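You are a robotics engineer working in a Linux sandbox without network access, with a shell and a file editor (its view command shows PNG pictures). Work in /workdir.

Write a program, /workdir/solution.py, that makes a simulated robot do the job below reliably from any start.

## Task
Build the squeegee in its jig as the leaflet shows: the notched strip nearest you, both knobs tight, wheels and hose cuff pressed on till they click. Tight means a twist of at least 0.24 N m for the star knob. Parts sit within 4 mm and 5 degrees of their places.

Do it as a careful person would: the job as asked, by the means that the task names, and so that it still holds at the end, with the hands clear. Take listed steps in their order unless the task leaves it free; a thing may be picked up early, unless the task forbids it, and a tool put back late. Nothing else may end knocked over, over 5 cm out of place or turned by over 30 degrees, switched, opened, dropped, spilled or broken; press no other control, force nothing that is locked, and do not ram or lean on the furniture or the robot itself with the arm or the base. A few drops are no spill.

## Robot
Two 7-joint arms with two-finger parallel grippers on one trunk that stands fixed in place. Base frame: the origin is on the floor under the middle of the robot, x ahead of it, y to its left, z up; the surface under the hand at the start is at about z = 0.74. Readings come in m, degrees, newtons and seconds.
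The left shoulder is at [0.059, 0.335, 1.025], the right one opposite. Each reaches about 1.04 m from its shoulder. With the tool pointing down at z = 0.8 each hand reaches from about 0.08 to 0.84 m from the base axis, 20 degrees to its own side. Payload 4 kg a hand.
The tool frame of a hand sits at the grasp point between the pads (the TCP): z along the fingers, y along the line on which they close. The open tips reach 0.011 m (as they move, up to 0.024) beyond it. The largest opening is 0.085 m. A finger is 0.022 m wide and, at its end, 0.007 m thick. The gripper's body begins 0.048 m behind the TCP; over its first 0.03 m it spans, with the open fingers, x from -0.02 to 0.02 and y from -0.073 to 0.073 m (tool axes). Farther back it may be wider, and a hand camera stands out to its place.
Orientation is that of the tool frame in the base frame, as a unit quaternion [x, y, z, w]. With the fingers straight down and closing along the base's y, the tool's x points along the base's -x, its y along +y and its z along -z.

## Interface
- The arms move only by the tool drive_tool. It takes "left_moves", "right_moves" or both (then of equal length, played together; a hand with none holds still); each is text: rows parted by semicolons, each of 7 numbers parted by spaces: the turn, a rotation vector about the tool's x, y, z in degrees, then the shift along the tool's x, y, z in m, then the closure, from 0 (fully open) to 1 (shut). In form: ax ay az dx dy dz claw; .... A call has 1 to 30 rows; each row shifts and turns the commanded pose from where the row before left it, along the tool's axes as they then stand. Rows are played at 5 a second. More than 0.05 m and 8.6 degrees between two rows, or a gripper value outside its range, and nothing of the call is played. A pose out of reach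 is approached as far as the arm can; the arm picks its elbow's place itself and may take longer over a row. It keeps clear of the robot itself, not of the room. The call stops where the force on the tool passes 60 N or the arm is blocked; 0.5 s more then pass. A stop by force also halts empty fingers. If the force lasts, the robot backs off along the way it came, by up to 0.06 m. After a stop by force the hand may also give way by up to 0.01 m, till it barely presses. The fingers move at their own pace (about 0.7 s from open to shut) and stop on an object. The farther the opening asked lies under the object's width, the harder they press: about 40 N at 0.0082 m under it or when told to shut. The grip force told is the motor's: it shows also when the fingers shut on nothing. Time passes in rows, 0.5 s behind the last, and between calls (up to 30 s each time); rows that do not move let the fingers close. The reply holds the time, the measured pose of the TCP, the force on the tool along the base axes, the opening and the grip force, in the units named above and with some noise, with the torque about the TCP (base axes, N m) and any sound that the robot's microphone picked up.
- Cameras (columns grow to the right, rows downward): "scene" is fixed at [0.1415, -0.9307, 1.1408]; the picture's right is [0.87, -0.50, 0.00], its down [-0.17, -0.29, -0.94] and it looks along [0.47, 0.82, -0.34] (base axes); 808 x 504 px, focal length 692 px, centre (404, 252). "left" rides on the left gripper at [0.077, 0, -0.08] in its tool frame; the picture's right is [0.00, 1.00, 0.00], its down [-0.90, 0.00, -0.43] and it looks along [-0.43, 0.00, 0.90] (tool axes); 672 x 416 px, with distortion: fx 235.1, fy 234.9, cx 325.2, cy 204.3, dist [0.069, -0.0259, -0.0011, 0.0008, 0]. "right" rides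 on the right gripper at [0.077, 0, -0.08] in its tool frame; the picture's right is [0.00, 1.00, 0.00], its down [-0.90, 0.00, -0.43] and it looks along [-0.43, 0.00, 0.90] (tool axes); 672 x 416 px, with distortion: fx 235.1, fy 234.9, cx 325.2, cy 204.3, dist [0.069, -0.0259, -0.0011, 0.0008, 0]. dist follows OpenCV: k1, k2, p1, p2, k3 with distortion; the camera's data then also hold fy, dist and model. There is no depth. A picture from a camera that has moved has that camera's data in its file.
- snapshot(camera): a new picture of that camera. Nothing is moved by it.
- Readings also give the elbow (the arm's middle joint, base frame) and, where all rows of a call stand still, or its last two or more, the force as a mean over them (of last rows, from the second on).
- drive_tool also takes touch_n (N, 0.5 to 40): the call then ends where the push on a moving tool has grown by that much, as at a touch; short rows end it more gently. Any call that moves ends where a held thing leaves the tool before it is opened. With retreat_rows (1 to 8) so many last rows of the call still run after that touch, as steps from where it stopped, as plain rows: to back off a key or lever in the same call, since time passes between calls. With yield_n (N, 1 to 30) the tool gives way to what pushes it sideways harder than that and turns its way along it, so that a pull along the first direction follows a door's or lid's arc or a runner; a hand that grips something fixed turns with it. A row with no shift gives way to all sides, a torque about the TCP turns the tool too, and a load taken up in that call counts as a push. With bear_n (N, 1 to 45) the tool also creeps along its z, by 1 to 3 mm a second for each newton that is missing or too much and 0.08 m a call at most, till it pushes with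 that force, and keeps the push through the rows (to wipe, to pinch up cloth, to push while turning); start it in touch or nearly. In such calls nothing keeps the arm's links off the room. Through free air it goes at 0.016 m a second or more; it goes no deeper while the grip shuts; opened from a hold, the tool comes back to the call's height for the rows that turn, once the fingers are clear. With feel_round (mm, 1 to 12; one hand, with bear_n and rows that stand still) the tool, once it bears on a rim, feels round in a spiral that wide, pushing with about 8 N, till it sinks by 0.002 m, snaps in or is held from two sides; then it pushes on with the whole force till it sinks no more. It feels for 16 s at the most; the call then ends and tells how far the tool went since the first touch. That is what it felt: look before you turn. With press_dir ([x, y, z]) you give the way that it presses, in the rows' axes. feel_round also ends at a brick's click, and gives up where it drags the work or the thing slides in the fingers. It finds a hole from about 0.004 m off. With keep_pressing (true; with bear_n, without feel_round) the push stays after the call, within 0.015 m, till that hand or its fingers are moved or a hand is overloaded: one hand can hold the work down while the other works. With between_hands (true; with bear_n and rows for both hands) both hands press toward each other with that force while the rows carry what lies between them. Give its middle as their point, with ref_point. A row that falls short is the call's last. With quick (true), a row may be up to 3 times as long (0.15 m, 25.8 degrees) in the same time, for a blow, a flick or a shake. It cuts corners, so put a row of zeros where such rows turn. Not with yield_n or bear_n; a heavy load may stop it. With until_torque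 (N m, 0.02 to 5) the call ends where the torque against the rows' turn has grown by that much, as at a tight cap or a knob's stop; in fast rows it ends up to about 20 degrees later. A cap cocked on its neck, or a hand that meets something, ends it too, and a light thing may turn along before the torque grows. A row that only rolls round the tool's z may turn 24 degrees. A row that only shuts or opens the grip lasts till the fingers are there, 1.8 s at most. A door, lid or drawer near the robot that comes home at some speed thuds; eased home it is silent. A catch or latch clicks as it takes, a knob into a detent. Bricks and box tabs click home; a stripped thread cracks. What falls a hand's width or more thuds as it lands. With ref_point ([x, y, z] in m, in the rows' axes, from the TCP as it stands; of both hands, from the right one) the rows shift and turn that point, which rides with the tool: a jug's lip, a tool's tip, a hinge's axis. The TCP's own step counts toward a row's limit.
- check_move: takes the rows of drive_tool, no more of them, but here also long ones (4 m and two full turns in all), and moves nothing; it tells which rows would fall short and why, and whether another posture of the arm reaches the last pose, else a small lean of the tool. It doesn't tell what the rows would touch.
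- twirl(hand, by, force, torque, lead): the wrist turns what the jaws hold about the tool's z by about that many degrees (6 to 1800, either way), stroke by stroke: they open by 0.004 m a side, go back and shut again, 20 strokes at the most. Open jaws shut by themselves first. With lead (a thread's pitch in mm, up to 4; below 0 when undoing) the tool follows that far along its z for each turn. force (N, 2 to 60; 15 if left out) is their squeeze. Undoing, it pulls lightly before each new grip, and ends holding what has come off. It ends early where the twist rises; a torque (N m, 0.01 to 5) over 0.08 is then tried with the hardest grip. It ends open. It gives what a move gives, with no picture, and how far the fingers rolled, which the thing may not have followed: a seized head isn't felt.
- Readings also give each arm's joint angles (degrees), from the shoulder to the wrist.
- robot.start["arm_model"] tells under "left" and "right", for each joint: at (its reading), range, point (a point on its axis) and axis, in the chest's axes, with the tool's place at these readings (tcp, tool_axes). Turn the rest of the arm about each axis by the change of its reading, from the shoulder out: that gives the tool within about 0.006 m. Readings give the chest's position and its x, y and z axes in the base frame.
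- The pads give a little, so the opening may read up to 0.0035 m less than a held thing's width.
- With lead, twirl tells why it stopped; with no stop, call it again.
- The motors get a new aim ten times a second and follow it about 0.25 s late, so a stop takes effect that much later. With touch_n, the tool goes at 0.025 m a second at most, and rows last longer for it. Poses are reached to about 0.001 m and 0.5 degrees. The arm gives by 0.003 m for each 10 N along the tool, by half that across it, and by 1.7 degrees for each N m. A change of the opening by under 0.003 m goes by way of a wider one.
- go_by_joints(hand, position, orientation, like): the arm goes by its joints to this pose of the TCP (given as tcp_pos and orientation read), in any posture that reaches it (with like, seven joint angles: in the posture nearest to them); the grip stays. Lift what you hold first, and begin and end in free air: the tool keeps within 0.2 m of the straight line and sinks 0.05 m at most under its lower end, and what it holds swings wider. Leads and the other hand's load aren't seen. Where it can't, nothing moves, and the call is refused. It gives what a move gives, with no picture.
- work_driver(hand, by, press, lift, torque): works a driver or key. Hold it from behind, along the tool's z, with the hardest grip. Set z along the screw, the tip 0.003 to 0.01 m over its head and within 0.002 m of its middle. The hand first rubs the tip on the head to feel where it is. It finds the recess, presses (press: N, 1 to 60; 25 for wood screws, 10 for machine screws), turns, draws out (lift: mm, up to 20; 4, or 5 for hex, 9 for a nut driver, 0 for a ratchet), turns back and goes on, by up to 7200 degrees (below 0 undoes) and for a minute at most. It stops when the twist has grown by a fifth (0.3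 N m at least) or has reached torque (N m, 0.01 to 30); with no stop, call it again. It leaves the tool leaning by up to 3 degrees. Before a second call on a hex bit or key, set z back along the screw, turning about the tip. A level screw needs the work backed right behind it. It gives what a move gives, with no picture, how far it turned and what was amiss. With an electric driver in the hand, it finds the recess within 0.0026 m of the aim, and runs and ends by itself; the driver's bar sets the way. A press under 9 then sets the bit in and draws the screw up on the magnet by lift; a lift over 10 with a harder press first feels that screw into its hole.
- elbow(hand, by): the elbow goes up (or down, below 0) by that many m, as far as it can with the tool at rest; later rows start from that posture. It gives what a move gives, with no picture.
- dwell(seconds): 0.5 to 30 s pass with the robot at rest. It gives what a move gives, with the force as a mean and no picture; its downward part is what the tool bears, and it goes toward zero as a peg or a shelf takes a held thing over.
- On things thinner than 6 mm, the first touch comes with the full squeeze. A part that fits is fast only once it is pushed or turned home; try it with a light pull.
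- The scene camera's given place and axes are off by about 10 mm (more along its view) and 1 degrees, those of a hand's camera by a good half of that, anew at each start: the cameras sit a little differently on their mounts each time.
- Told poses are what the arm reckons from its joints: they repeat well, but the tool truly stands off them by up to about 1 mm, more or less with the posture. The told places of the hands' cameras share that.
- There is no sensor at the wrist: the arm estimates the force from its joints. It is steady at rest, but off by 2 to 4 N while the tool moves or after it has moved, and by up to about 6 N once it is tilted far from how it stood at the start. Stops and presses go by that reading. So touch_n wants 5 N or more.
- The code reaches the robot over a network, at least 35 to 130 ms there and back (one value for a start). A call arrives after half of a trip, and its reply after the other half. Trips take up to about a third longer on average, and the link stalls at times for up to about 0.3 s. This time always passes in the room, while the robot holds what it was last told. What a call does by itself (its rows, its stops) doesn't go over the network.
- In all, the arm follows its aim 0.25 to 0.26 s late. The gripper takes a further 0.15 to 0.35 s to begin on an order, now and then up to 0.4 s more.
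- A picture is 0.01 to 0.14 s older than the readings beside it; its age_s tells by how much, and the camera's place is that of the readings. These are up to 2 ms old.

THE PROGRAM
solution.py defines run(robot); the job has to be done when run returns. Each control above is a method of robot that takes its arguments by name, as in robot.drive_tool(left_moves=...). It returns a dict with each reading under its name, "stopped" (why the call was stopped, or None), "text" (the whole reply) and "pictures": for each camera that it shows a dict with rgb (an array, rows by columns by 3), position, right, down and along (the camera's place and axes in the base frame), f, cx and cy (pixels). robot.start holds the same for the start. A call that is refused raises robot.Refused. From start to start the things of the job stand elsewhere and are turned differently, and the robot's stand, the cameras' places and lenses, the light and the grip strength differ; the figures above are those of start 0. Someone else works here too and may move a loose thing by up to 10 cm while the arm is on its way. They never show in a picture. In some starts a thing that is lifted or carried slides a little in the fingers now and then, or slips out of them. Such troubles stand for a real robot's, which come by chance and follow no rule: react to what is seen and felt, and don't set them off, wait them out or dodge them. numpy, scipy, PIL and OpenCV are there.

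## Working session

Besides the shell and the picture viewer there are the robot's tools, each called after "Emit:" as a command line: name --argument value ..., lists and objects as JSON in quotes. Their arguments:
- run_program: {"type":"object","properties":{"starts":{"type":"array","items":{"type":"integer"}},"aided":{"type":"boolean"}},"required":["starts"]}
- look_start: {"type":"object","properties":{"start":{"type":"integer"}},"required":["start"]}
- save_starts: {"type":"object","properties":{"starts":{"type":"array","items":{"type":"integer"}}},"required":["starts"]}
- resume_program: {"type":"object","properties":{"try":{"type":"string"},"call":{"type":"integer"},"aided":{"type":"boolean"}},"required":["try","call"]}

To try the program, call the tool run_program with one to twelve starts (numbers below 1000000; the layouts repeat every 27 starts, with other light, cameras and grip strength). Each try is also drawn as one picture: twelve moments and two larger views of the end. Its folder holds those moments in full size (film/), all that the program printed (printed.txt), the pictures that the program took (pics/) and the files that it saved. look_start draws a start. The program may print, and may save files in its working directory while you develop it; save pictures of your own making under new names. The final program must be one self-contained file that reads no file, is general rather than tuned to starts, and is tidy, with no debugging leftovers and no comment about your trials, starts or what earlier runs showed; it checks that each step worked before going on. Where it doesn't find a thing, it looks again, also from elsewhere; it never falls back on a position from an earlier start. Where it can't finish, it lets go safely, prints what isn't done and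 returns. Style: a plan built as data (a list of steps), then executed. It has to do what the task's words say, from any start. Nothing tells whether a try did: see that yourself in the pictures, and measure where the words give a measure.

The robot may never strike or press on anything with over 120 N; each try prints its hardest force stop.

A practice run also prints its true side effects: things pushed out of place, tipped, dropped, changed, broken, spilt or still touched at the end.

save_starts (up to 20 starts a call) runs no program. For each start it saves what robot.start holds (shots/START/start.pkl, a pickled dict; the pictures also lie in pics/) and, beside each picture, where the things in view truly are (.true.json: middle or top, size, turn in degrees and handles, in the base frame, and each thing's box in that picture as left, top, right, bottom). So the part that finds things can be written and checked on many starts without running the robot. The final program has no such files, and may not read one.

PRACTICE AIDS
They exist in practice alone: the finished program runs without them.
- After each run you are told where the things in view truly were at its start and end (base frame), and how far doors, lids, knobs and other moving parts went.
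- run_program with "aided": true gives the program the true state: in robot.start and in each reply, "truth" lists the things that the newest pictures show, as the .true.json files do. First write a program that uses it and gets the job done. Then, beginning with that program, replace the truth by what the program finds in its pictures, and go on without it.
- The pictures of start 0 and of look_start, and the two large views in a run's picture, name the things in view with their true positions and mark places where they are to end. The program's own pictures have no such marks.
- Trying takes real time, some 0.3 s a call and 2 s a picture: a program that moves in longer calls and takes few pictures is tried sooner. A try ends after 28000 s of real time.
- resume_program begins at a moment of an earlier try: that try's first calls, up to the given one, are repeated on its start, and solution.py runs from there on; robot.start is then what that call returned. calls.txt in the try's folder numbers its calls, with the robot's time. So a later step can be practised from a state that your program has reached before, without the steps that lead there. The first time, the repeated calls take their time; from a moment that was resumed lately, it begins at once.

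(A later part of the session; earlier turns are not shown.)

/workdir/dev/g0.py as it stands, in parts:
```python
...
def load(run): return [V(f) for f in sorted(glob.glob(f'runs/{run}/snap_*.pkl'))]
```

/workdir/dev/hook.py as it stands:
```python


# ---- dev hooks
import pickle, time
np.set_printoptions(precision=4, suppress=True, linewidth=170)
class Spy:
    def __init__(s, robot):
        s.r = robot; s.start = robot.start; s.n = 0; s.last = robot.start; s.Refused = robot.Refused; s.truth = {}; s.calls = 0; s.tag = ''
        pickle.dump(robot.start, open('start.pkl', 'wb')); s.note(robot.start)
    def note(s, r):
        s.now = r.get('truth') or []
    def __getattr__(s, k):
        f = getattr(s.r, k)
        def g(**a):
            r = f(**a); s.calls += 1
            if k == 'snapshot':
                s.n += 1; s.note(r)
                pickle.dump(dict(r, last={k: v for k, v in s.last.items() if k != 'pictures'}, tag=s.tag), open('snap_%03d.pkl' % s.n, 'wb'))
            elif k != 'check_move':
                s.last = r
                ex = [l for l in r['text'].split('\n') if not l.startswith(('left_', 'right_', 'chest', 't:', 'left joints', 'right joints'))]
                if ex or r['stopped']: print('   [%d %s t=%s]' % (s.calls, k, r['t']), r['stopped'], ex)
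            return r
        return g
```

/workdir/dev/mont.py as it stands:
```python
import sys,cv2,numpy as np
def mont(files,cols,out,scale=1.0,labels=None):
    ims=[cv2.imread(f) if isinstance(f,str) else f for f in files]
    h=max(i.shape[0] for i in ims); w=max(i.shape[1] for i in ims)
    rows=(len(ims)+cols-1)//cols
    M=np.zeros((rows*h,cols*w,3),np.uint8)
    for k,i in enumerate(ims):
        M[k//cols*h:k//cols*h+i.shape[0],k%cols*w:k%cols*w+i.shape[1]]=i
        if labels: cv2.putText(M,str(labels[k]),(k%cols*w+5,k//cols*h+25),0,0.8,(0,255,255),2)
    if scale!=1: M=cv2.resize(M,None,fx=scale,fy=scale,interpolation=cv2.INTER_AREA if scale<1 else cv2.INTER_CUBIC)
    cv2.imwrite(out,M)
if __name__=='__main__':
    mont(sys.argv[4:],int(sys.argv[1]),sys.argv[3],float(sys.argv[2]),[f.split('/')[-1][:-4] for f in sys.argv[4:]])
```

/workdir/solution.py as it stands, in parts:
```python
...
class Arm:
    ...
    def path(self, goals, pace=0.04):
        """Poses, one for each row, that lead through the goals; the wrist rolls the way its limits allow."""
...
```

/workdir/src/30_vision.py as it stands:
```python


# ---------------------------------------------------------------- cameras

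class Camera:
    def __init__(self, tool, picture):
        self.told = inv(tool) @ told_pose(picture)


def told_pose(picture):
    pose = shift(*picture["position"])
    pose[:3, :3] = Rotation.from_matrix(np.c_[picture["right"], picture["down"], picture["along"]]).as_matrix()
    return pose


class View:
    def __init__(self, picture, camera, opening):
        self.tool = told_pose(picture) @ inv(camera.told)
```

Emit:
run_program --starts '[2]' --aided true

```text
start 2: the program ran to its end; ended at 99 s after 62 calls; force stops 0; side effects: none; picture: runs/012_start2/film.png
truly, at the start (base frame, m): squeegee frame middle [0.373, -0.084, 0.758], turned 89.0 degrees; notched rubber strip middle [0.649, 0.062, 0.753], turned -110.0 degrees; plain rubber strip middle [0.456, 0.294, 0.767], turned 1.0 degrees; squeegee cover middle [0.547, -0.378, 0.755], turned -167.0 degrees; star knob middle [0.611, -0.192, 0.751], turned 177.0 degrees; star knob middle [0.618, -0.535, 0.751], turned 65.0 degrees; bumper wheel middle [0.808, -0.358, 0.747], turned 42.0 degrees; bumper wheel middle [0.447, -0.507, 0.747], turned -114.0 degrees; hose cuff middle [0.598, 0.377, 0.762], turned -106.0 degrees; strip rack middle [0.456, 0.271, 0.752], turned 1.0 degrees
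truly, at the end (base frame, m): squeegee frame middle [0.373, -0.084, 0.758], turned 89.0 degrees; notched rubber strip middle [0.649, 0.062, 0.753], turned -110.0 degrees; plain rubber strip middle [0.456, 0.294, 0.767], turned 1.0 degrees; squeegee cover middle [0.547, -0.378, 0.755], turned -167.0 degrees; star knob middle [0.611, -0.192, 0.751], turned 177.0 degrees; star knob middle [0.618, -0.535, 0.751], turned 65.0 degrees; bumper wheel middle [0.808, -0.358, 0.747], turned 42.0 degrees; bumper wheel middle [0.447, -0.507, 0.747], turned -114.0 degrees; hose cuff middle [0.598, 0.377, 0.762], turned -106.0 degrees; strip rack middle [0.456, 0.271, 0.752], turned 1.0 degrees
5, -99.1] miss [-0.7508 -0.6382 -0.7867 -0.1039 -0.0484  0.0546]
    cam-vs-read [ 0.283  -0.4177 -0.1647  0.0308  0.1179  0.0289]
left [0.6474 0.0626 0.8797] roll 5.0 st 0.0 J [21.7, 54.9, -7.0, 49.9, 5.8, 75.8, -7.3] miss [-0.0503  0.4996  0.2676  0.0597  0.3385  0.077 ]
    cam-vs-read [ 0.1886  0.2281 -0.0633  0.2034 -0.0886  0.1917]
left [0.5193 0.1092 0.8509] roll 15.0 st 0.0 J [17.7, 30.9, -13.2, 112.1, 30.2, 19.7, -35.1] miss [-0.1499  0.1112 -0.0768 -0.0119 -0.587   0.2467]
    cam-vs-read [-0.2348 -0.6641  0.2063  0.0811  0.0481  0.1057]
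left [0.456  0.2958 0.8937] roll -83.0 st 0.0 J [-31.3, 33.3, -53.0, 107.8, 32.3, 55.2, 52.7] miss [-0.2694 -0.4553 -0.4324 -0.     -0.     -0.1092]
    cam-vs-read [-0.1966  0.177   0.4873  0.0663 -0.0719  0.1144]
left [0.4536 0.4319 0.8649] roll -131.0 st 0.41 J [-64.6, 49.0, -61.7, 102.1, 26.5, 57.2, 85.3] miss [-0.2921 -0.3497  0.5232 -0.1247  0.088  -0.0281]
    cam-vs-read [-0.4694  0.3187 -0.0574  0.0694  0.0703  0.1013]
right [ 0.4181 -0.084   0.9118] roll -35.0 st 0.0 J [32.4, 25.1, -2.7, 100.9, 1.5, 54.0, -35.3] miss [-0.8166 -1.4     0.1778  0.     -0.2292  0.4584]
    cam-vs-read [ 0.0298 -0.0676  0.2855  0.0501  0.1096  0.0184]
right [ 0.3059 -0.084   0.884 ] roll -92.0 st 0.0 J [79.5, 14.6, 23.7, 131.2, 24.4, 26.6, -78.4] miss [ 0.5796  1.      0.5847  0.1527  0.3028 -0.2059]
    cam-vs-read [-0.2582  0.1612  0.2735  0.0033  0.0371 -0.029 ]
right [ 0.3835 -0.143   0.92  ] roll 19.0 st 0.0 J [18.5, 18.6, -14.4, 110.5, 5.6, 51.5, 14.0] miss [ 0.0946 -0.1146 -0.4     0.1523 -0.0554 -0.4577]
    cam-vs-read [-0.3265  0.1975  0.1683  0.0148  0.1615  0.1553]
right [ 0.461  -0.1326  0.9191] roll 93.0 st 0.0 J [6.0, 29.6, -29.8, 96.6, 16.7, 58.3, 78.7] miss [-0.2413  0.569  -0.1867  0.0573  0.0993  0.0978]
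    cam-vs-read [-0.4939  0.0058  0.3146 -0.0345  0.0577  0.1547]
right [ 0.397  -0.041   0.9191] roll -91.0 st 0.0 J [48.1, 25.6, 10.7, 98.7, -5.7, 56.1, -85.1] miss [-1.2508  1.0382  0.1133  0.2076 -0.0968  0.0977]
    cam-vs-read [ 0.1072 -0.1826  0.3466  0.0695 -0.0022  0.0153]
right [ 0.5474 -0.3797  0.8817] roll 108.0 st 0.0 J [-20.8, 36.5, -23.7, 90.9, 16.7, 56.1, 95.3] miss [ 1.4051 -0.5894 -0.1324  0.      0.      0.396 ]
    cam-vs-read [-0.1933  0.254  -0.1778  0.0163  0.0086  0.0105]
right [ 0.578  -0.5124  0.8529] roll 136.0 st 0.51 J [-40.9, 55.3, -29.3, 64.4, 7.5, 75.5, 120.9] miss [-0.2367  0.2346 -0.6768 -0.1485 -0.2561 -0.4305]
    cam-vs-read [0.0571 0.2786 0.1951 0.0747 0.065  0.0999]
```

```bash
cd /workdir; sed -i "s/; print(a.name,T\[:3,3\].*$//; s/; print('    cam-vs-read'.*$//" dev/c1.py; grep -n "def go" -A2 dev/c1.py; cat src/10_geometry.py src/20_shapes.py src/30_vision.py src/40_arm.py dev/hook.py dev/c1.py > solution.py; ls runs/012_start2/pics | head -3; python3 dev/mont.py 4 0.7 dev/m.png $(ls runs/012_start2/pics/* | grep png | sed -n '4,27p'); du -sh runs; df -h /workdir | tail -1
```

```text
8:    def go(a,T):
9-        ro,he,st=a.posture(T); a.go(T)
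10-        p=a.pose; v=a.snapshot(); note()
000_left.json
000_left.png
000_right.json
181M	runs
/dev/vda        252G  1.8G   80G   3% /
```

View /workdir/dev/m.png

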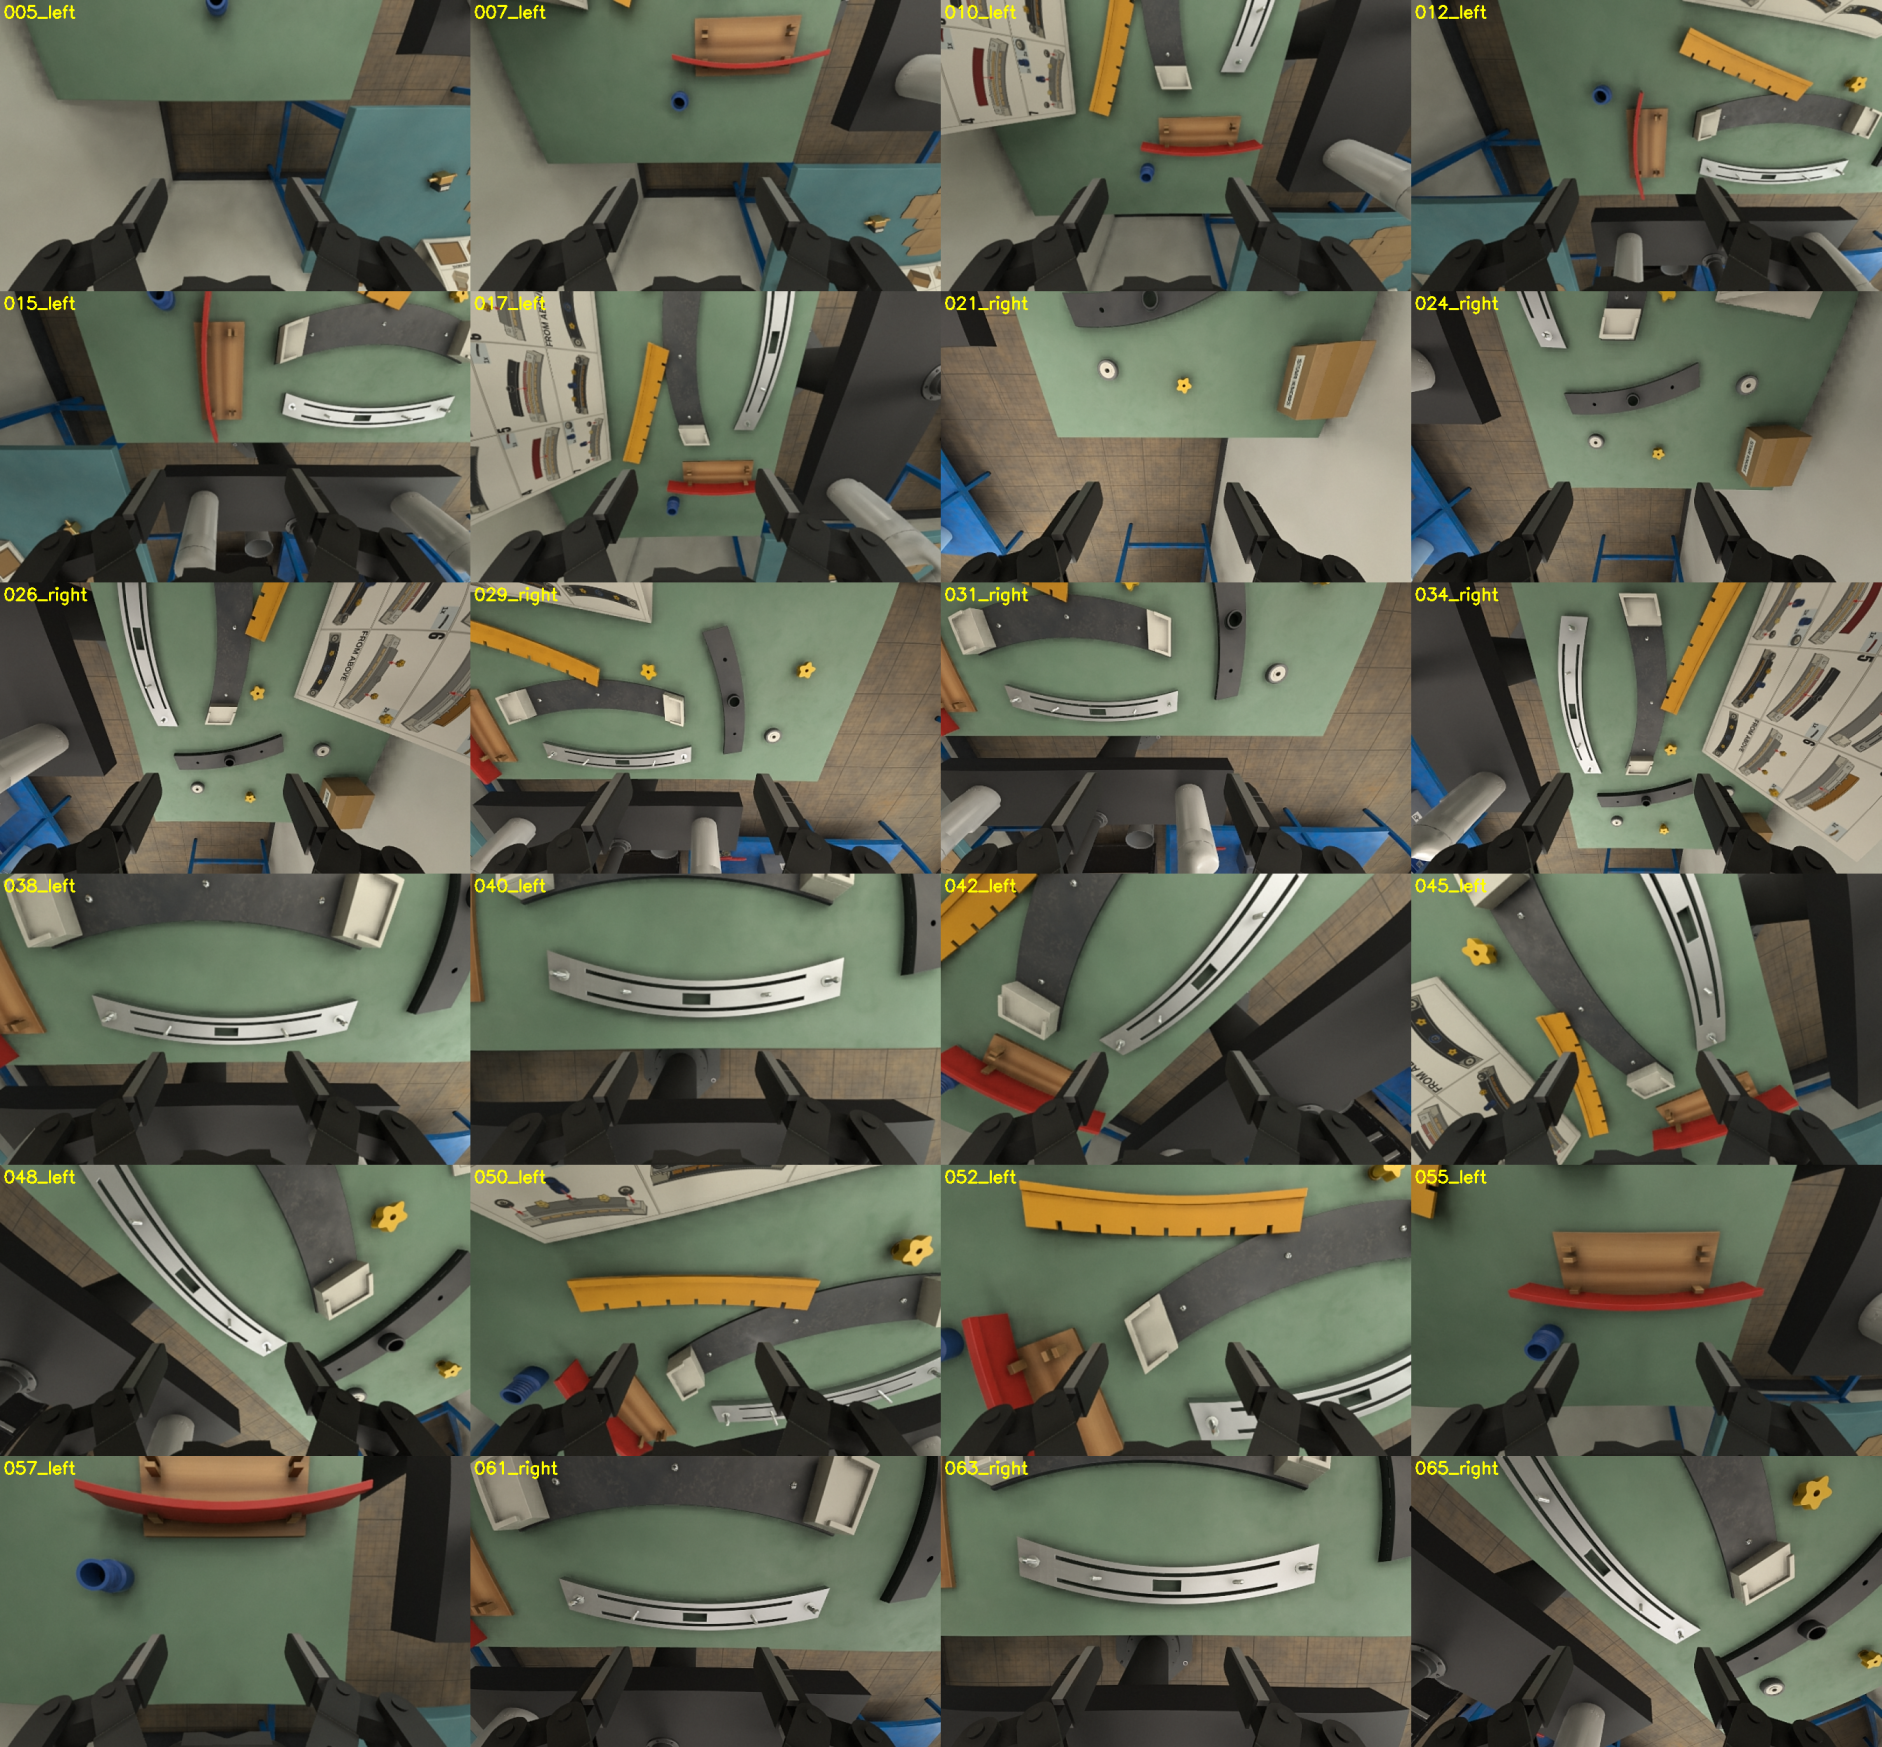

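```bash
cd /workdir; sed -i 's/for p,tw in (((.58,.56).*$/for p,tw in (((.56,.36),90),((.54,.16),90),((.50,-.02),90),((.60,.28),180),((.60,.40),270),((.56,.16),250)):/' dev/c1.py; cat src/10_geometry.py src/20_shapes.py src/30_vision.py src/40_arm.py dev/hook.py dev/c1.py > solution.py
```

```text
(no output)
```

Emit:
run_program --starts '[8,10,11,12,14,16,17,19,20,23,25,26]' --aided true

```text
start 8: the program ran to its end; ended at 97 s after 62 calls; force stops 0; side effects: none; picture: runs/013_start8/film.png
truly, at the start (base frame, m): squeegee frame middle [0.506, 0.119, 0.758], turned -81.0 degrees; notched rubber strip middle [0.519, 0.407, 0.767], turned -19.0 degrees; plain rubber strip middle [0.537, 0.457, 0.767], turned -19.0 degrees; squeegee cover middle [0.558, -0.192, 0.755], turned -174.0 degrees; star knob middle [0.635, -0.068, 0.751], turned 6.0 degrees; star knob middle [0.353, -0.152, 0.751], turned 129.0 degrees; bumper wheel middle [0.594, -0.37, 0.747], turned -15.0 degrees; bumper wheel middle [0.666, -0.004, 0.747], turned -92.0 degrees; hose cuff middle [0.388, 0.587, 0.762], turned 25.0 degrees; strip rack middle [0.529, 0.435, 0.752], turned -19.0 degrees
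truly, at the end (base frame, m): squeegee frame middle [0.506, 0.119, 0.758], turned -81.0 degrees; notched rubber strip middle [0.519, 0.407, 0.767], turned -19.0 degrees; plain rubber strip middle [0.537, 0.457, 0.767], turned -19.0 degrees; squeegee cover middle [0.558, -0.192, 0.755], turned -174.0 degrees; star knob middle [0.635, -0.068, 0.751], turned 6.0 degrees; star knob middle [0.353, -0.152, 0.751], turned 129.0 degrees; bumper wheel middle [0.594, -0.37, 0.747], turned -15.0 degrees; bumper wheel middle [0.666, -0.004, 0.747], turned -92.0 degrees; hose cuff middle [0.388, 0.587, 0.762], turned 25.0 degrees; strip rack middle [0.529, 0.435, 0.752], turned -19.0 degrees

start 10: the program ran to its end; ended at 113 s after 64 calls; force stops 0; side effects: none; picture: runs/013_start10/film.png
truly, at the start (base frame, m): squeegee frame middle [0.375, -0.133, 0.758], turned -91.0 degrees; notched rubber strip middle [0.564, -0.037, 0.767], turned -101.0 degrees; plain rubber strip middle [0.561, 0.389, 0.761], turned 159.0 degrees; squeegee cover middle [0.474, -0.44, 0.755], turned -180.0 degrees; star knob middle [0.469, -0.558, 0.751], turned 16.0 degrees; star knob middle [0.72, -0.371, 0.751], turned 45.0 degrees; bumper wheel middle [0.571, -0.56, 0.747], turned 142.0 degrees; bumper wheel middle [0.401, -0.556, 0.747], turned 57.0 degrees; hose cuff middle [0.476, 0.003, 0.762], turned -160.0 degrees; leaflet middle [0.806, 0.008, 0.873], turned -75.0 degrees; strip rack middle [0.495, 0.199, 0.752], turned 0.0 degrees
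truly, at the end (base frame, m): squeegee frame middle [0.375, -0.133, 0.758], turned -91.0 degrees; notched rubber strip middle [0.564, -0.037, 0.767], turned -101.0 degrees; plain rubber strip middle [0.561, 0.389, 0.761], turned 159.0 degrees; squeegee cover middle [0.474, -0.44, 0.755], turned -180.0 degrees; star knob middle [0.469, -0.558, 0.751], turned 16.0 degrees; star knob middle [0.72, -0.371, 0.751], turned 45.0 degrees; bumper wheel middle [0.571, -0.56, 0.747], turned 142.0 degrees; bumper wheel middle [0.401, -0.556, 0.747], turned 57.0 degrees; hose cuff middle [0.476, 0.003, 0.762], turned -160.0 degrees

start 11: the program crashed; ended at 45 s after 28 calls; force stops 0; side effects: none; picture: runs/013_start11/film.png
truly, at the start (base frame, m): squeegee frame middle [0.552, 0.111, 0.758], turned 100.0 degrees; notched rubber strip middle [0.838, 0.432, 0.757], turned 154.0 degrees; plain rubber strip middle [0.721, 0.151, 0.766], turned -96.0 degrees; squeegee cover middle [0.708, -0.177, 0.755], turned 6.0 degrees; star knob middle [0.715, -0.274, 0.751], turned -54.0 degrees; star knob middle [0.515, -0.275, 0.751], turned 95.0 degrees; bumper wheel middle [0.642, -0.315, 0.747], turned -53.0 degrees; bumper wheel middle [0.78, -0.046, 0.747], turned -106.0 degrees; hose cuff middle [0.756, 0.567, 0.762], turned 83.0 degrees; strip rack middle [0.747, 0.41, 0.752], turned 1.0 degrees
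truly, at the end (base frame, m): squeegee frame middle [0.552, 0.111, 0.758], turned 100.0 degrees; notched rubber strip middle [0.838, 0.432, 0.757], turned 154.0 degrees; plain rubber strip middle [0.721, 0.151, 0.766], turned -96.0 degrees; squeegee cover middle [0.708, -0.177, 0.755], turned 6.0 degrees; star knob middle [0.715, -0.274, 0.751], turned -54.0 degrees; star knob middle [0.515, -0.275, 0.751], turned 95.0 degrees; bumper wheel middle [0.642, -0.315, 0.747], turned -53.0 degrees; bumper wheel middle [0.78, -0.046, 0.747], turned -106.0 degrees; hose cuff middle [0.756, 0.567, 0.762], turned 83.0 degrees
Traceback (most recent call last):
  File "solution.py", line 299, in run
    fr=[t for t in seen.values() if 'frame' in t['name']][0]; lf=[t for t in seen.values() if 'leaflet' in t['name']][0]
                                                                 ~~~~~~~~~~~~~~~~~~~~~~~~~~~~~~~~~~~~~~~~~~~~~~~~~~~~^^^
IndexError: list index out of range

start 12: the program ran to its end; ended at 114 s after 63 calls; force stops 0; side effects: none; picture: runs/013_start12/film.png
truly, at the start (base frame, m): squeegee frame middle [0.563, -0.04, 0.758], turned -91.0 degrees; notched rubber strip middle [0.712, 0.212, 0.767], turned 2.0 degrees; plain rubber strip middle [0.707, 0.399, 0.753], turned -107.0 degrees; squeegee cover middle [0.587, -0.363, 0.755], turned 173.0 degrees; star knob middle [0.478, -0.525, 0.751], turned -12.0 degrees; star knob middle [0.488, -0.45, 0.751], turned -92.0 degrees; bumper wheel middle [0.587, -0.486, 0.747], turned 72.0 degrees; bumper wheel middle [0.731, -0.527, 0.747], turned 137.0 degrees; hose cuff middle [0.477, 0.438, 0.762], turned 20.0 degrees; strip rack middle [0.711, 0.243, 0.752], turned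 2.0 degrees; leaflet middle [0.801, -0.057, 0.873], turned -94.0 degrees
truly, at the end (base frame, m): squeegee frame middle [0.563, -0.04, 0.758], turned -91.0 degrees; notched rubber strip middle [0.712, 0.212, 0.767], turned 2.0 degrees; plain rubber strip middle [0.707, 0.399, 0.753], turned -107.0 degrees; squeegee cover middle [0.587, -0.363, 0.755], turned 173.0 degrees; star knob middle [0.478, -0.525, 0.751], turned -12.0 degrees; star knob middle [0.488, -0.45, 0.751], turned -92.0 degrees; bumper wheel middle [0.587, -0.486, 0.747], turned 72.0 degrees; bumper wheel middle [0.731, -0.527, 0.747], turned 137.0 degrees; hose cuff middle [0.477, 0.438, 0.762], turned 20.0 degrees

start 14: the program ran to its end; ended at 100 s after 62 calls; force stops 0; side effects: none; picture: runs/013_start14/film.png
truly, at the start (base frame, m): squeegee frame middle [0.341, -0.02, 0.758], turned 85.0 degrees; notched rubber strip middle [0.625, 0.094, 0.754], turned -109.0 degrees; plain rubber strip middle [0.604, 0.358, 0.767], turned -19.0 degrees; squeegee cover middle [0.575, -0.344, 0.755], turned 177.0 degrees; star knob middle [0.419, -0.512, 0.751], turned 18.0 degrees; star knob middle [0.444, -0.109, 0.751], turned 93.0 degrees; bumper wheel middle [0.592, -0.455, 0.747], turned 128.0 degrees; bumper wheel middle [0.597, -0.223, 0.747], turned -102.0 degrees; hose cuff middle [0.505, 0.472, 0.762], turned -102.0 degrees; strip rack middle [0.597, 0.336, 0.752], turned -19.0 degrees; leaflet middle [0.804, -0.034, 0.873], turned -86.0 degrees
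truly, at the end (base frame, m): squeegee frame middle [0.341, -0.02, 0.758], turned 85.0 degrees; notched rubber strip middle [0.625, 0.094, 0.754], turned -109.0 degrees; plain rubber strip middle [0.604, 0.358, 0.767], turned -19.0 degrees; squeegee cover middle [0.575, -0.344, 0.755], turned 177.0 degrees; star knob middle [0.419, -0.512, 0.751], turned 18.0 degrees; star knob middle [0.444, -0.109, 0.751], turned 93.0 degrees; bumper wheel middle [0.592, -0.455, 0.747], turned 128.0 degrees; bumper wheel middle [0.597, -0.223, 0.747], turned -102.0 degrees; hose cuff middle [0.505, 0.472, 0.762], turned -102.0 degrees; strip rack middle [0.597, 0.336, 0.752], turned -19.0 degrees

start 16: the program ran to its end; ended at 96 s after 62 calls; force stops 0; side effects: none; picture: runs/013_start16/film.png
truly, at the start (base frame, m): squeegee frame middle [0.404, 0.008, 0.758], turned -81.0 degrees; notched rubber strip middle [0.575, 0.144, 0.767], turned -101.0 degrees; plain rubber strip middle [0.495, 0.323, 0.767], turned 0.0 degrees; squeegee cover middle [0.588, -0.214, 0.755], turned -112.0 degrees; star knob middle [0.584, -0.443, 0.751], turned -142.0 degrees; star knob middle [0.4, -0.492, 0.751], turned -148.0 degrees; bumper wheel middle [0.361, -0.244, 0.747], turned 90.0 degrees; bumper wheel middle [0.391, -0.331, 0.747], turned -17.0 degrees; hose cuff middle [0.35, 0.482, 0.762], turned 39.0 degrees; strip rack middle [0.495, 0.299, 0.752], turned 0.0 degrees
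truly, at the end (base frame, m): squeegee frame middle [0.404, 0.008, 0.758], turned -81.0 degrees; notched rubber strip middle [0.575, 0.144, 0.767], turned -101.0 degrees; plain rubber strip middle [0.495, 0.323, 0.767], turned 0.0 degrees; squeegee cover middle [0.588, -0.214, 0.755], turned -112.0 degrees; star knob middle [0.584, -0.443, 0.751], turned -142.0 degrees; star knob middle [0.4, -0.492, 0.751], turned -148.0 degrees; bumper wheel middle [0.361, -0.244, 0.747], turned 90.0 degrees; bumper wheel middle [0.391, -0.331, 0.747], turned -17.0 degrees; hose cuff middle [0.35, 0.482, 0.762], turned 39.0 degrees; strip rack middle [0.495, 0.299, 0.752], turned 0.0 degrees

start 17: the program ran to its end; ended at 101 s after 63 calls; force stops 0; side effects: none; picture: runs/013_start17/film.png
truly, at the start (base frame, m): squeegee frame middle [0.474, 0.072, 0.758], turned -93.0 degrees; notched rubber strip middle [0.638, 0.237, 0.766], turned 90.0 degrees; plain rubber strip middle [0.514, 0.461, 0.767], turned 11.0 degrees; squeegee cover middle [0.529, -0.2, 0.755], turned 177.0 degrees; star knob middle [0.379, -0.073, 0.751], turned 2.0 degrees; star knob middle [0.589, -0.395, 0.751], turned -2.0 degrees; bumper wheel middle [0.463, -0.405, 0.747], turned 102.0 degrees; bumper wheel middle [0.439, -0.296, 0.747], turned -115.0 degrees; hose cuff middle [0.442, 0.583, 0.762], turned 172.0 degrees; strip rack middle [0.518, 0.438, 0.752], turned 11.0 degrees
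truly, at the end (base frame, m): squeegee frame middle [0.474, 0.072, 0.758], turned -93.0 degrees; notched rubber strip middle [0.638, 0.237, 0.766], turned 90.0 degrees; plain rubber strip middle [0.514, 0.461, 0.767], turned 11.0 degrees; squeegee cover middle [0.529, -0.2, 0.755], turned 177.0 degrees; star knob middle [0.379, -0.073, 0.751], turned 2.0 degrees; star knob middle [0.589, -0.395, 0.751], turned -2.0 degrees; bumper wheel middle [0.463, -0.405, 0.747], turned 102.0 degrees; bumper wheel middle [0.439, -0.296, 0.747], turned -115.0 degrees; hose cuff middle [0.442, 0.583, 0.762], turned 172.0 degrees; strip rack middle [0.518, 0.438, 0.752], turned 11.0 degrees

start 19: the program ran to its end; ended at 98 s after 62 calls; force stops 0; side effects: none; picture: runs/013_start19/film.png
truly, at the start (base frame, m): squeegee frame middle [0.412, 0.031, 0.758], turned -94.0 degrees; notched rubber strip middle [0.686, 0.188, 0.761], turned -89.0 degrees; plain rubber strip middle [0.615, 0.095, 0.767], turned 89.0 degrees; squeegee cover middle [0.543, -0.227, 0.755], turned 180.0 degrees; star knob middle [0.551, -0.343, 0.751], turned -66.0 degrees; star knob middle [0.422, -0.363, 0.751], turned 65.0 degrees; bumper wheel middle [0.726, -0.33, 0.747], turned -78.0 degrees; bumper wheel middle [0.647, -0.408, 0.747], turned 18.0 degrees; hose cuff middle [0.394, 0.385, 0.762], turned -22.0 degrees; strip rack middle [0.545, 0.349, 0.752], turned 0.0 degrees; leaflet middle [0.836, 0.029, 0.873], turned -87.0 degrees
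truly, at the end (base frame, m): squeegee frame middle [0.412, 0.031, 0.758], turned -94.0 degrees; notched rubber strip middle [0.686, 0.188, 0.761], turned -89.0 degrees; plain rubber strip middle [0.615, 0.095, 0.767], turned 89.0 degrees; squeegee cover middle [0.543, -0.227, 0.755], turned 180.0 degrees; star knob middle [0.551, -0.343, 0.751], turned -66.0 degrees; star knob middle [0.422, -0.363, 0.751], turned 65.0 degrees; bumper wheel middle [0.726, -0.33, 0.747], turned -78.0 degrees; bumper wheel middle [0.647, -0.408, 0.747], turned 18.0 degrees; hose cuff middle [0.394, 0.385, 0.762], turned -22.0 degrees; strip rack middle [0.545, 0.349, 0.752], turned 0.0 degrees

start 20: the program ran to its end; ended at 99 s after 62 calls; force stops 0; side effects: none; picture: runs/013_start20/film.png
truly, at the start (base frame, m): squeegee frame middle [0.467, 0.024, 0.758], turned -98.0 degrees; notched rubber strip middle [0.669, 0.184, 0.753], turned -63.0 degrees; plain rubber strip middle [0.538, 0.387, 0.767], turned 6.0 degrees; squeegee cover middle [0.529, -0.244, 0.755], turned 177.0 degrees; star knob middle [0.38, -0.372, 0.751], turned 53.0 degrees; star knob middle [0.644, -0.041, 0.751], turned -112.0 degrees; bumper wheel middle [0.626, -0.355, 0.747], turned 171.0 degrees; bumper wheel middle [0.76, -0.365, 0.747], turned -36.0 degrees; hose cuff middle [0.411, 0.494, 0.762], turned 28.0 degrees; strip rack middle [0.541, 0.364, 0.752], turned 6.0 degrees
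truly, at the end (base frame, m): squeegee frame middle [0.467, 0.024, 0.758], turned -98.0 degrees; notched rubber strip middle [0.669, 0.184, 0.753], turned -63.0 degrees; plain rubber strip middle [0.538, 0.387, 0.767], turned 6.0 degrees; squeegee cover middle [0.529, -0.244, 0.755], turned 177.0 degrees; star knob middle [0.38, -0.372, 0.751], turned 53.0 degrees; star knob middle [0.644, -0.041, 0.751], turned -112.0 degrees; bumper wheel middle [0.626, -0.355, 0.747], turned 171.0 degrees; bumper wheel middle [0.76, -0.365, 0.747], turned -36.0 degrees; hose cuff middle [0.411, 0.494, 0.762], turned 28.0 degrees; strip rack middle [0.541, 0.364, 0.752], turned 6.0 degrees

start 23: the program ran to its end; ended at 98 s after 62 calls; force stops 0; side effects: none; picture: runs/013_start23/film.png
truly, at the start (base frame, m): squeegee frame middle [0.467, 0.084, 0.758], turned -104.0 degrees; notched rubber strip middle [0.627, 0.343, 0.753], turned -8.0 degrees; plain rubber strip middle [0.644, 0.472, 0.767], turned -11.0 degrees; squeegee cover middle [0.659, -0.227, 0.755], turned 172.0 degrees; star knob middle [0.634, -0.064, 0.751], turned 104.0 degrees; star knob middle [0.374, -0.336, 0.751], turned 96.0 degrees; bumper wheel middle [0.714, -0.362, 0.747], turned 33.0 degrees; bumper wheel middle [0.537, -0.362, 0.747], turned 24.0 degrees; hose cuff middle [0.426, 0.433, 0.762], turned 49.0 degrees
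truly, at the end (base frame, m): squeegee frame middle [0.467, 0.084, 0.758], turned -104.0 degrees; notched rubber strip middle [0.627, 0.343, 0.753], turned -8.0 degrees; plain rubber strip middle [0.644, 0.472, 0.767], turned -11.0 degrees; squeegee cover middle [0.659, -0.227, 0.755], turned 172.0 degrees; star knob middle [0.634, -0.064, 0.751], turned 104.0 degrees; star knob middle [0.374, -0.336, 0.751], turned 96.0 degrees; bumper wheel middle [0.714, -0.362, 0.747], turned 33.0 degrees; bumper wheel middle [0.537, -0.362, 0.747], turned 24.0 degrees; hose cuff middle [0.426, 0.433, 0.762], turned 49.0 degrees
   [7 drive_tool t=15.0] None ['left hand out of reach, approached as far as the arm can: row 3 (row 3: joint 1 at its end (1 is at the shoulder); short by 0.023 m and 0.0 degrees)']

start 25: the program crashed; ended at 47 s after 28 calls; force stops 0; side effects: none; picture: runs/013_start25/film.png
truly, at the start (base frame, m): squeegee frame middle [0.538, -0.052, 0.758], turned -91.0 degrees; notched rubber strip middle [0.619, 0.049, 0.761], turned -90.0 degrees; plain rubber strip middle [0.642, 0.315, 0.767], turned 3.0 degrees; squeegee cover middle [0.645, -0.329, 0.755], turned 172.0 degrees; star knob middle [0.862, -0.36, 0.751], turned -107.0 degrees; star knob middle [0.689, -0.441, 0.751], turned -18.0 degrees; bumper wheel middle [0.497, -0.486, 0.747], turned 71.0 degrees; bumper wheel middle [0.8, -0.128, 0.747], turned -104.0 degrees; hose cuff middle [0.743, 0.099, 0.762], turned 176.0 degrees; strip rack middle [0.643, 0.291, 0.752], turned 3.0 degrees
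truly, at the end (base frame, m): squeegee frame middle [0.538, -0.052, 0.758], turned -91.0 degrees; notched rubber strip middle [0.619, 0.049, 0.761], turned -90.0 degrees; plain rubber strip middle [0.642, 0.315, 0.767], turned 3.0 degrees; squeegee cover middle [0.645, -0.329, 0.755], turned 172.0 degrees; star knob middle [0.862, -0.36, 0.751], turned -107.0 degrees; star knob middle [0.689, -0.441, 0.751], turned -18.0 degrees; bumper wheel middle [0.497, -0.486, 0.747], turned 71.0 degrees; bumper wheel middle [0.8, -0.128, 0.747], turned -104.0 degrees; hose cuff middle [0.743, 0.099, 0.762], turned 176.0 degrees
Traceback (most recent call last):
  File "solution.py", line 299, in run
    fr=[t for t in seen.values() if 'frame' in t['name']][0]; lf=[t for t in seen.values() if 'leaflet' in t['name']][0]
                                                                 ~~~~~~~~~~~~~~~~~~~~~~~~~~~~~~~~~~~~~~~~~~~~~~~~~~~~^^^
IndexError: list index out of range

start 26: the program ran to its end; ended at 107 s after 62 calls; force stops 0; side effects: none; picture: runs/013_start26/film.png
truly, at the start (base frame, m): squeegee frame middle [0.52, 0.093, 0.758], turned -98.0 degrees; notched rubber strip middle [0.553, 0.47, 0.761], turned 12.0 degrees; plain rubber strip middle [0.62, 0.616, 0.761], turned 165.0 degrees; squeegee cover middle [0.585, -0.198, 0.755], turned -179.0 degrees; star knob middle [0.724, -0.41, 0.751], turned -116.0 degrees; star knob middle [0.895, -0.152, 0.751], turned 158.0 degrees; bumper wheel middle [0.476, -0.313, 0.747], turned 97.0 degrees; bumper wheel middle [0.844, -0.269, 0.747], turned 3.0 degrees; hose cuff middle [0.715, 0.272, 0.762], turned -120.0 degrees; strip rack middle [0.595, 0.399, 0.752], turned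 0.0 degrees
truly, at the end (base frame, m): squeegee frame middle [0.52, 0.093, 0.758], turned -98.0 degrees; notched rubber strip middle [0.553, 0.47, 0.761], turned 12.0 degrees; plain rubber strip middle [0.62, 0.616, 0.761], turned 165.0 degrees; squeegee cover middle [0.585, -0.198, 0.755], turned -179.0 degrees; star knob middle [0.724, -0.41, 0.751], turned -116.0 degrees; star knob middle [0.895, -0.152, 0.751], turned 158.0 degrees; bumper wheel middle [0.476, -0.313, 0.747], turned 97.0 degrees; bumper wheel middle [0.844, -0.269, 0.747], turned 3.0 degrees; hose cuff middle [0.715, 0.272, 0.762], turned -120.0 degrees; strip rack middle [0.595, 0.399, 0.752], turned 0.0 degrees
```

```bash
cd /workdir
python3 - <<'E'
import pickle,glob
for f in sorted(glob.glob('runs/013_start23/snap_*.pkl'))[:13]:
    r=pickle.load(open(f,'rb')); h=list(r['pictures'])[0]; print(h,r['last'][h+'_tcp_pos'],r['last'][h+'_joint angles'],r['last'][h+'_elbow'])
E
head -12 runs/013_start23/calls.txt | cut -c1-150
python3 - <<'E'
import sys,pickle; sys.path.insert(0,'dev')
from mont import mont
L=[];lab=[]
for s,ks in ((11,(2,4,5)),(17,(3,18,19)),(19,(3,18,20)),(25,(2,3,6)),(12,(1,20,21)),(10,(3,4,18))):
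    for k in ks:
        r=pickle.load(open(f'runs/013_start{s}/snap_{k:03d}.pkl','rb')); L.append(list(r['pictures'].values())[0]['rgb'][:300,:,::-1]); lab.append(f'{s}/{k}')
mont(L,3,'dev/m.png',0.9,lab)
E
```

```text
left [0.559, 0.3609, 1.07] [142.2, -37.1, 115.6, 69.2, 33.1, 92.4, 70.3] [0.2662, 0.472, 1.3639]
left [0.5407, 0.1598, 1.0702] [167.5, -37.6, 118.6, 66.7, 32.4, 92.9, 48.7] [0.309, 0.3701, 1.3621]
left [0.5222, 0.0741, 1.0708] [175.5, -52.0, 90.8, 62.5, 55.1, 105.8, 27.3] [0.388, 0.3439, 1.2891]
left [0.5986, 0.28, 1.0692] [154.4, -47.0, 105.0, 59.4, 45.9, 100.4, -32.4] [0.3399, 0.449, 1.3159]
left [0.6006, 0.4, 1.0709] [146.1, -41.0, 123.0, 57.9, 33.6, 95.4, -101.9] [0.294, 0.469, 1.3461]
left [0.5604, 0.1593, 1.0702] [169.5, -40.2, 119.2, 61.8, 34.4, 95.1, -110.3] [0.326, 0.364, 1.3501]
right [0.5599, -0.3595, 1.0694] [-0.2, 26.3, 5.8, 67.9, -2.6, 85.9, 95.5] [0.247, -0.3358, 1.4021]
right [0.5399, -0.1613, 1.0699] [19.8, 27.6, 1.1, 65.8, -0.6, 86.7, 71.1] [0.245, -0.2688, 1.3979]
right [0.4992, 0.0204, 1.0695] [38.7, 36.1, 0.6, 51.2, -0.3, 92.8, 51.7] [0.2571, -0.1791, 1.3649]
right [0.6007, -0.2797, 1.07] [16.0, 33.4, 22.4, 57.5, -12.2, 91.1, 2.7] [0.2862, -0.2711, 1.375]
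right [0.6, -0.3987, 1.0699] [12.3, 36.2, 42.7, 57.7, -23.8, 93.6, -67.2] [0.3081, -0.283, 1.3619]
right [0.56, -0.1608, 1.0709] [37.0, 32.5, 36.1, 61.9, -18.2, 90.6, -75.6] [0.247, -0.197, 1.3779]
left [0.5115, 0.0831, 0.9114] [175.7, -46.3, 122.8, 84.7, 39.8, 71.5, -58.1] [0.3611, 0.3369, 1.3199]
1 3.6 s drive_tool
2 7.7 s drive_tool
3 10.4 s drive_tool
4 10.5 s snapshot
5 12.5 s drive_tool
6 12.6 s snapshot
7 15.0 s drive_tool
8 15.1 s snapshot
9 18.1 s drive_tool
10 18.2 s snapshot
11 21.2 s drive_tool
12 21.3 s snapshot
```

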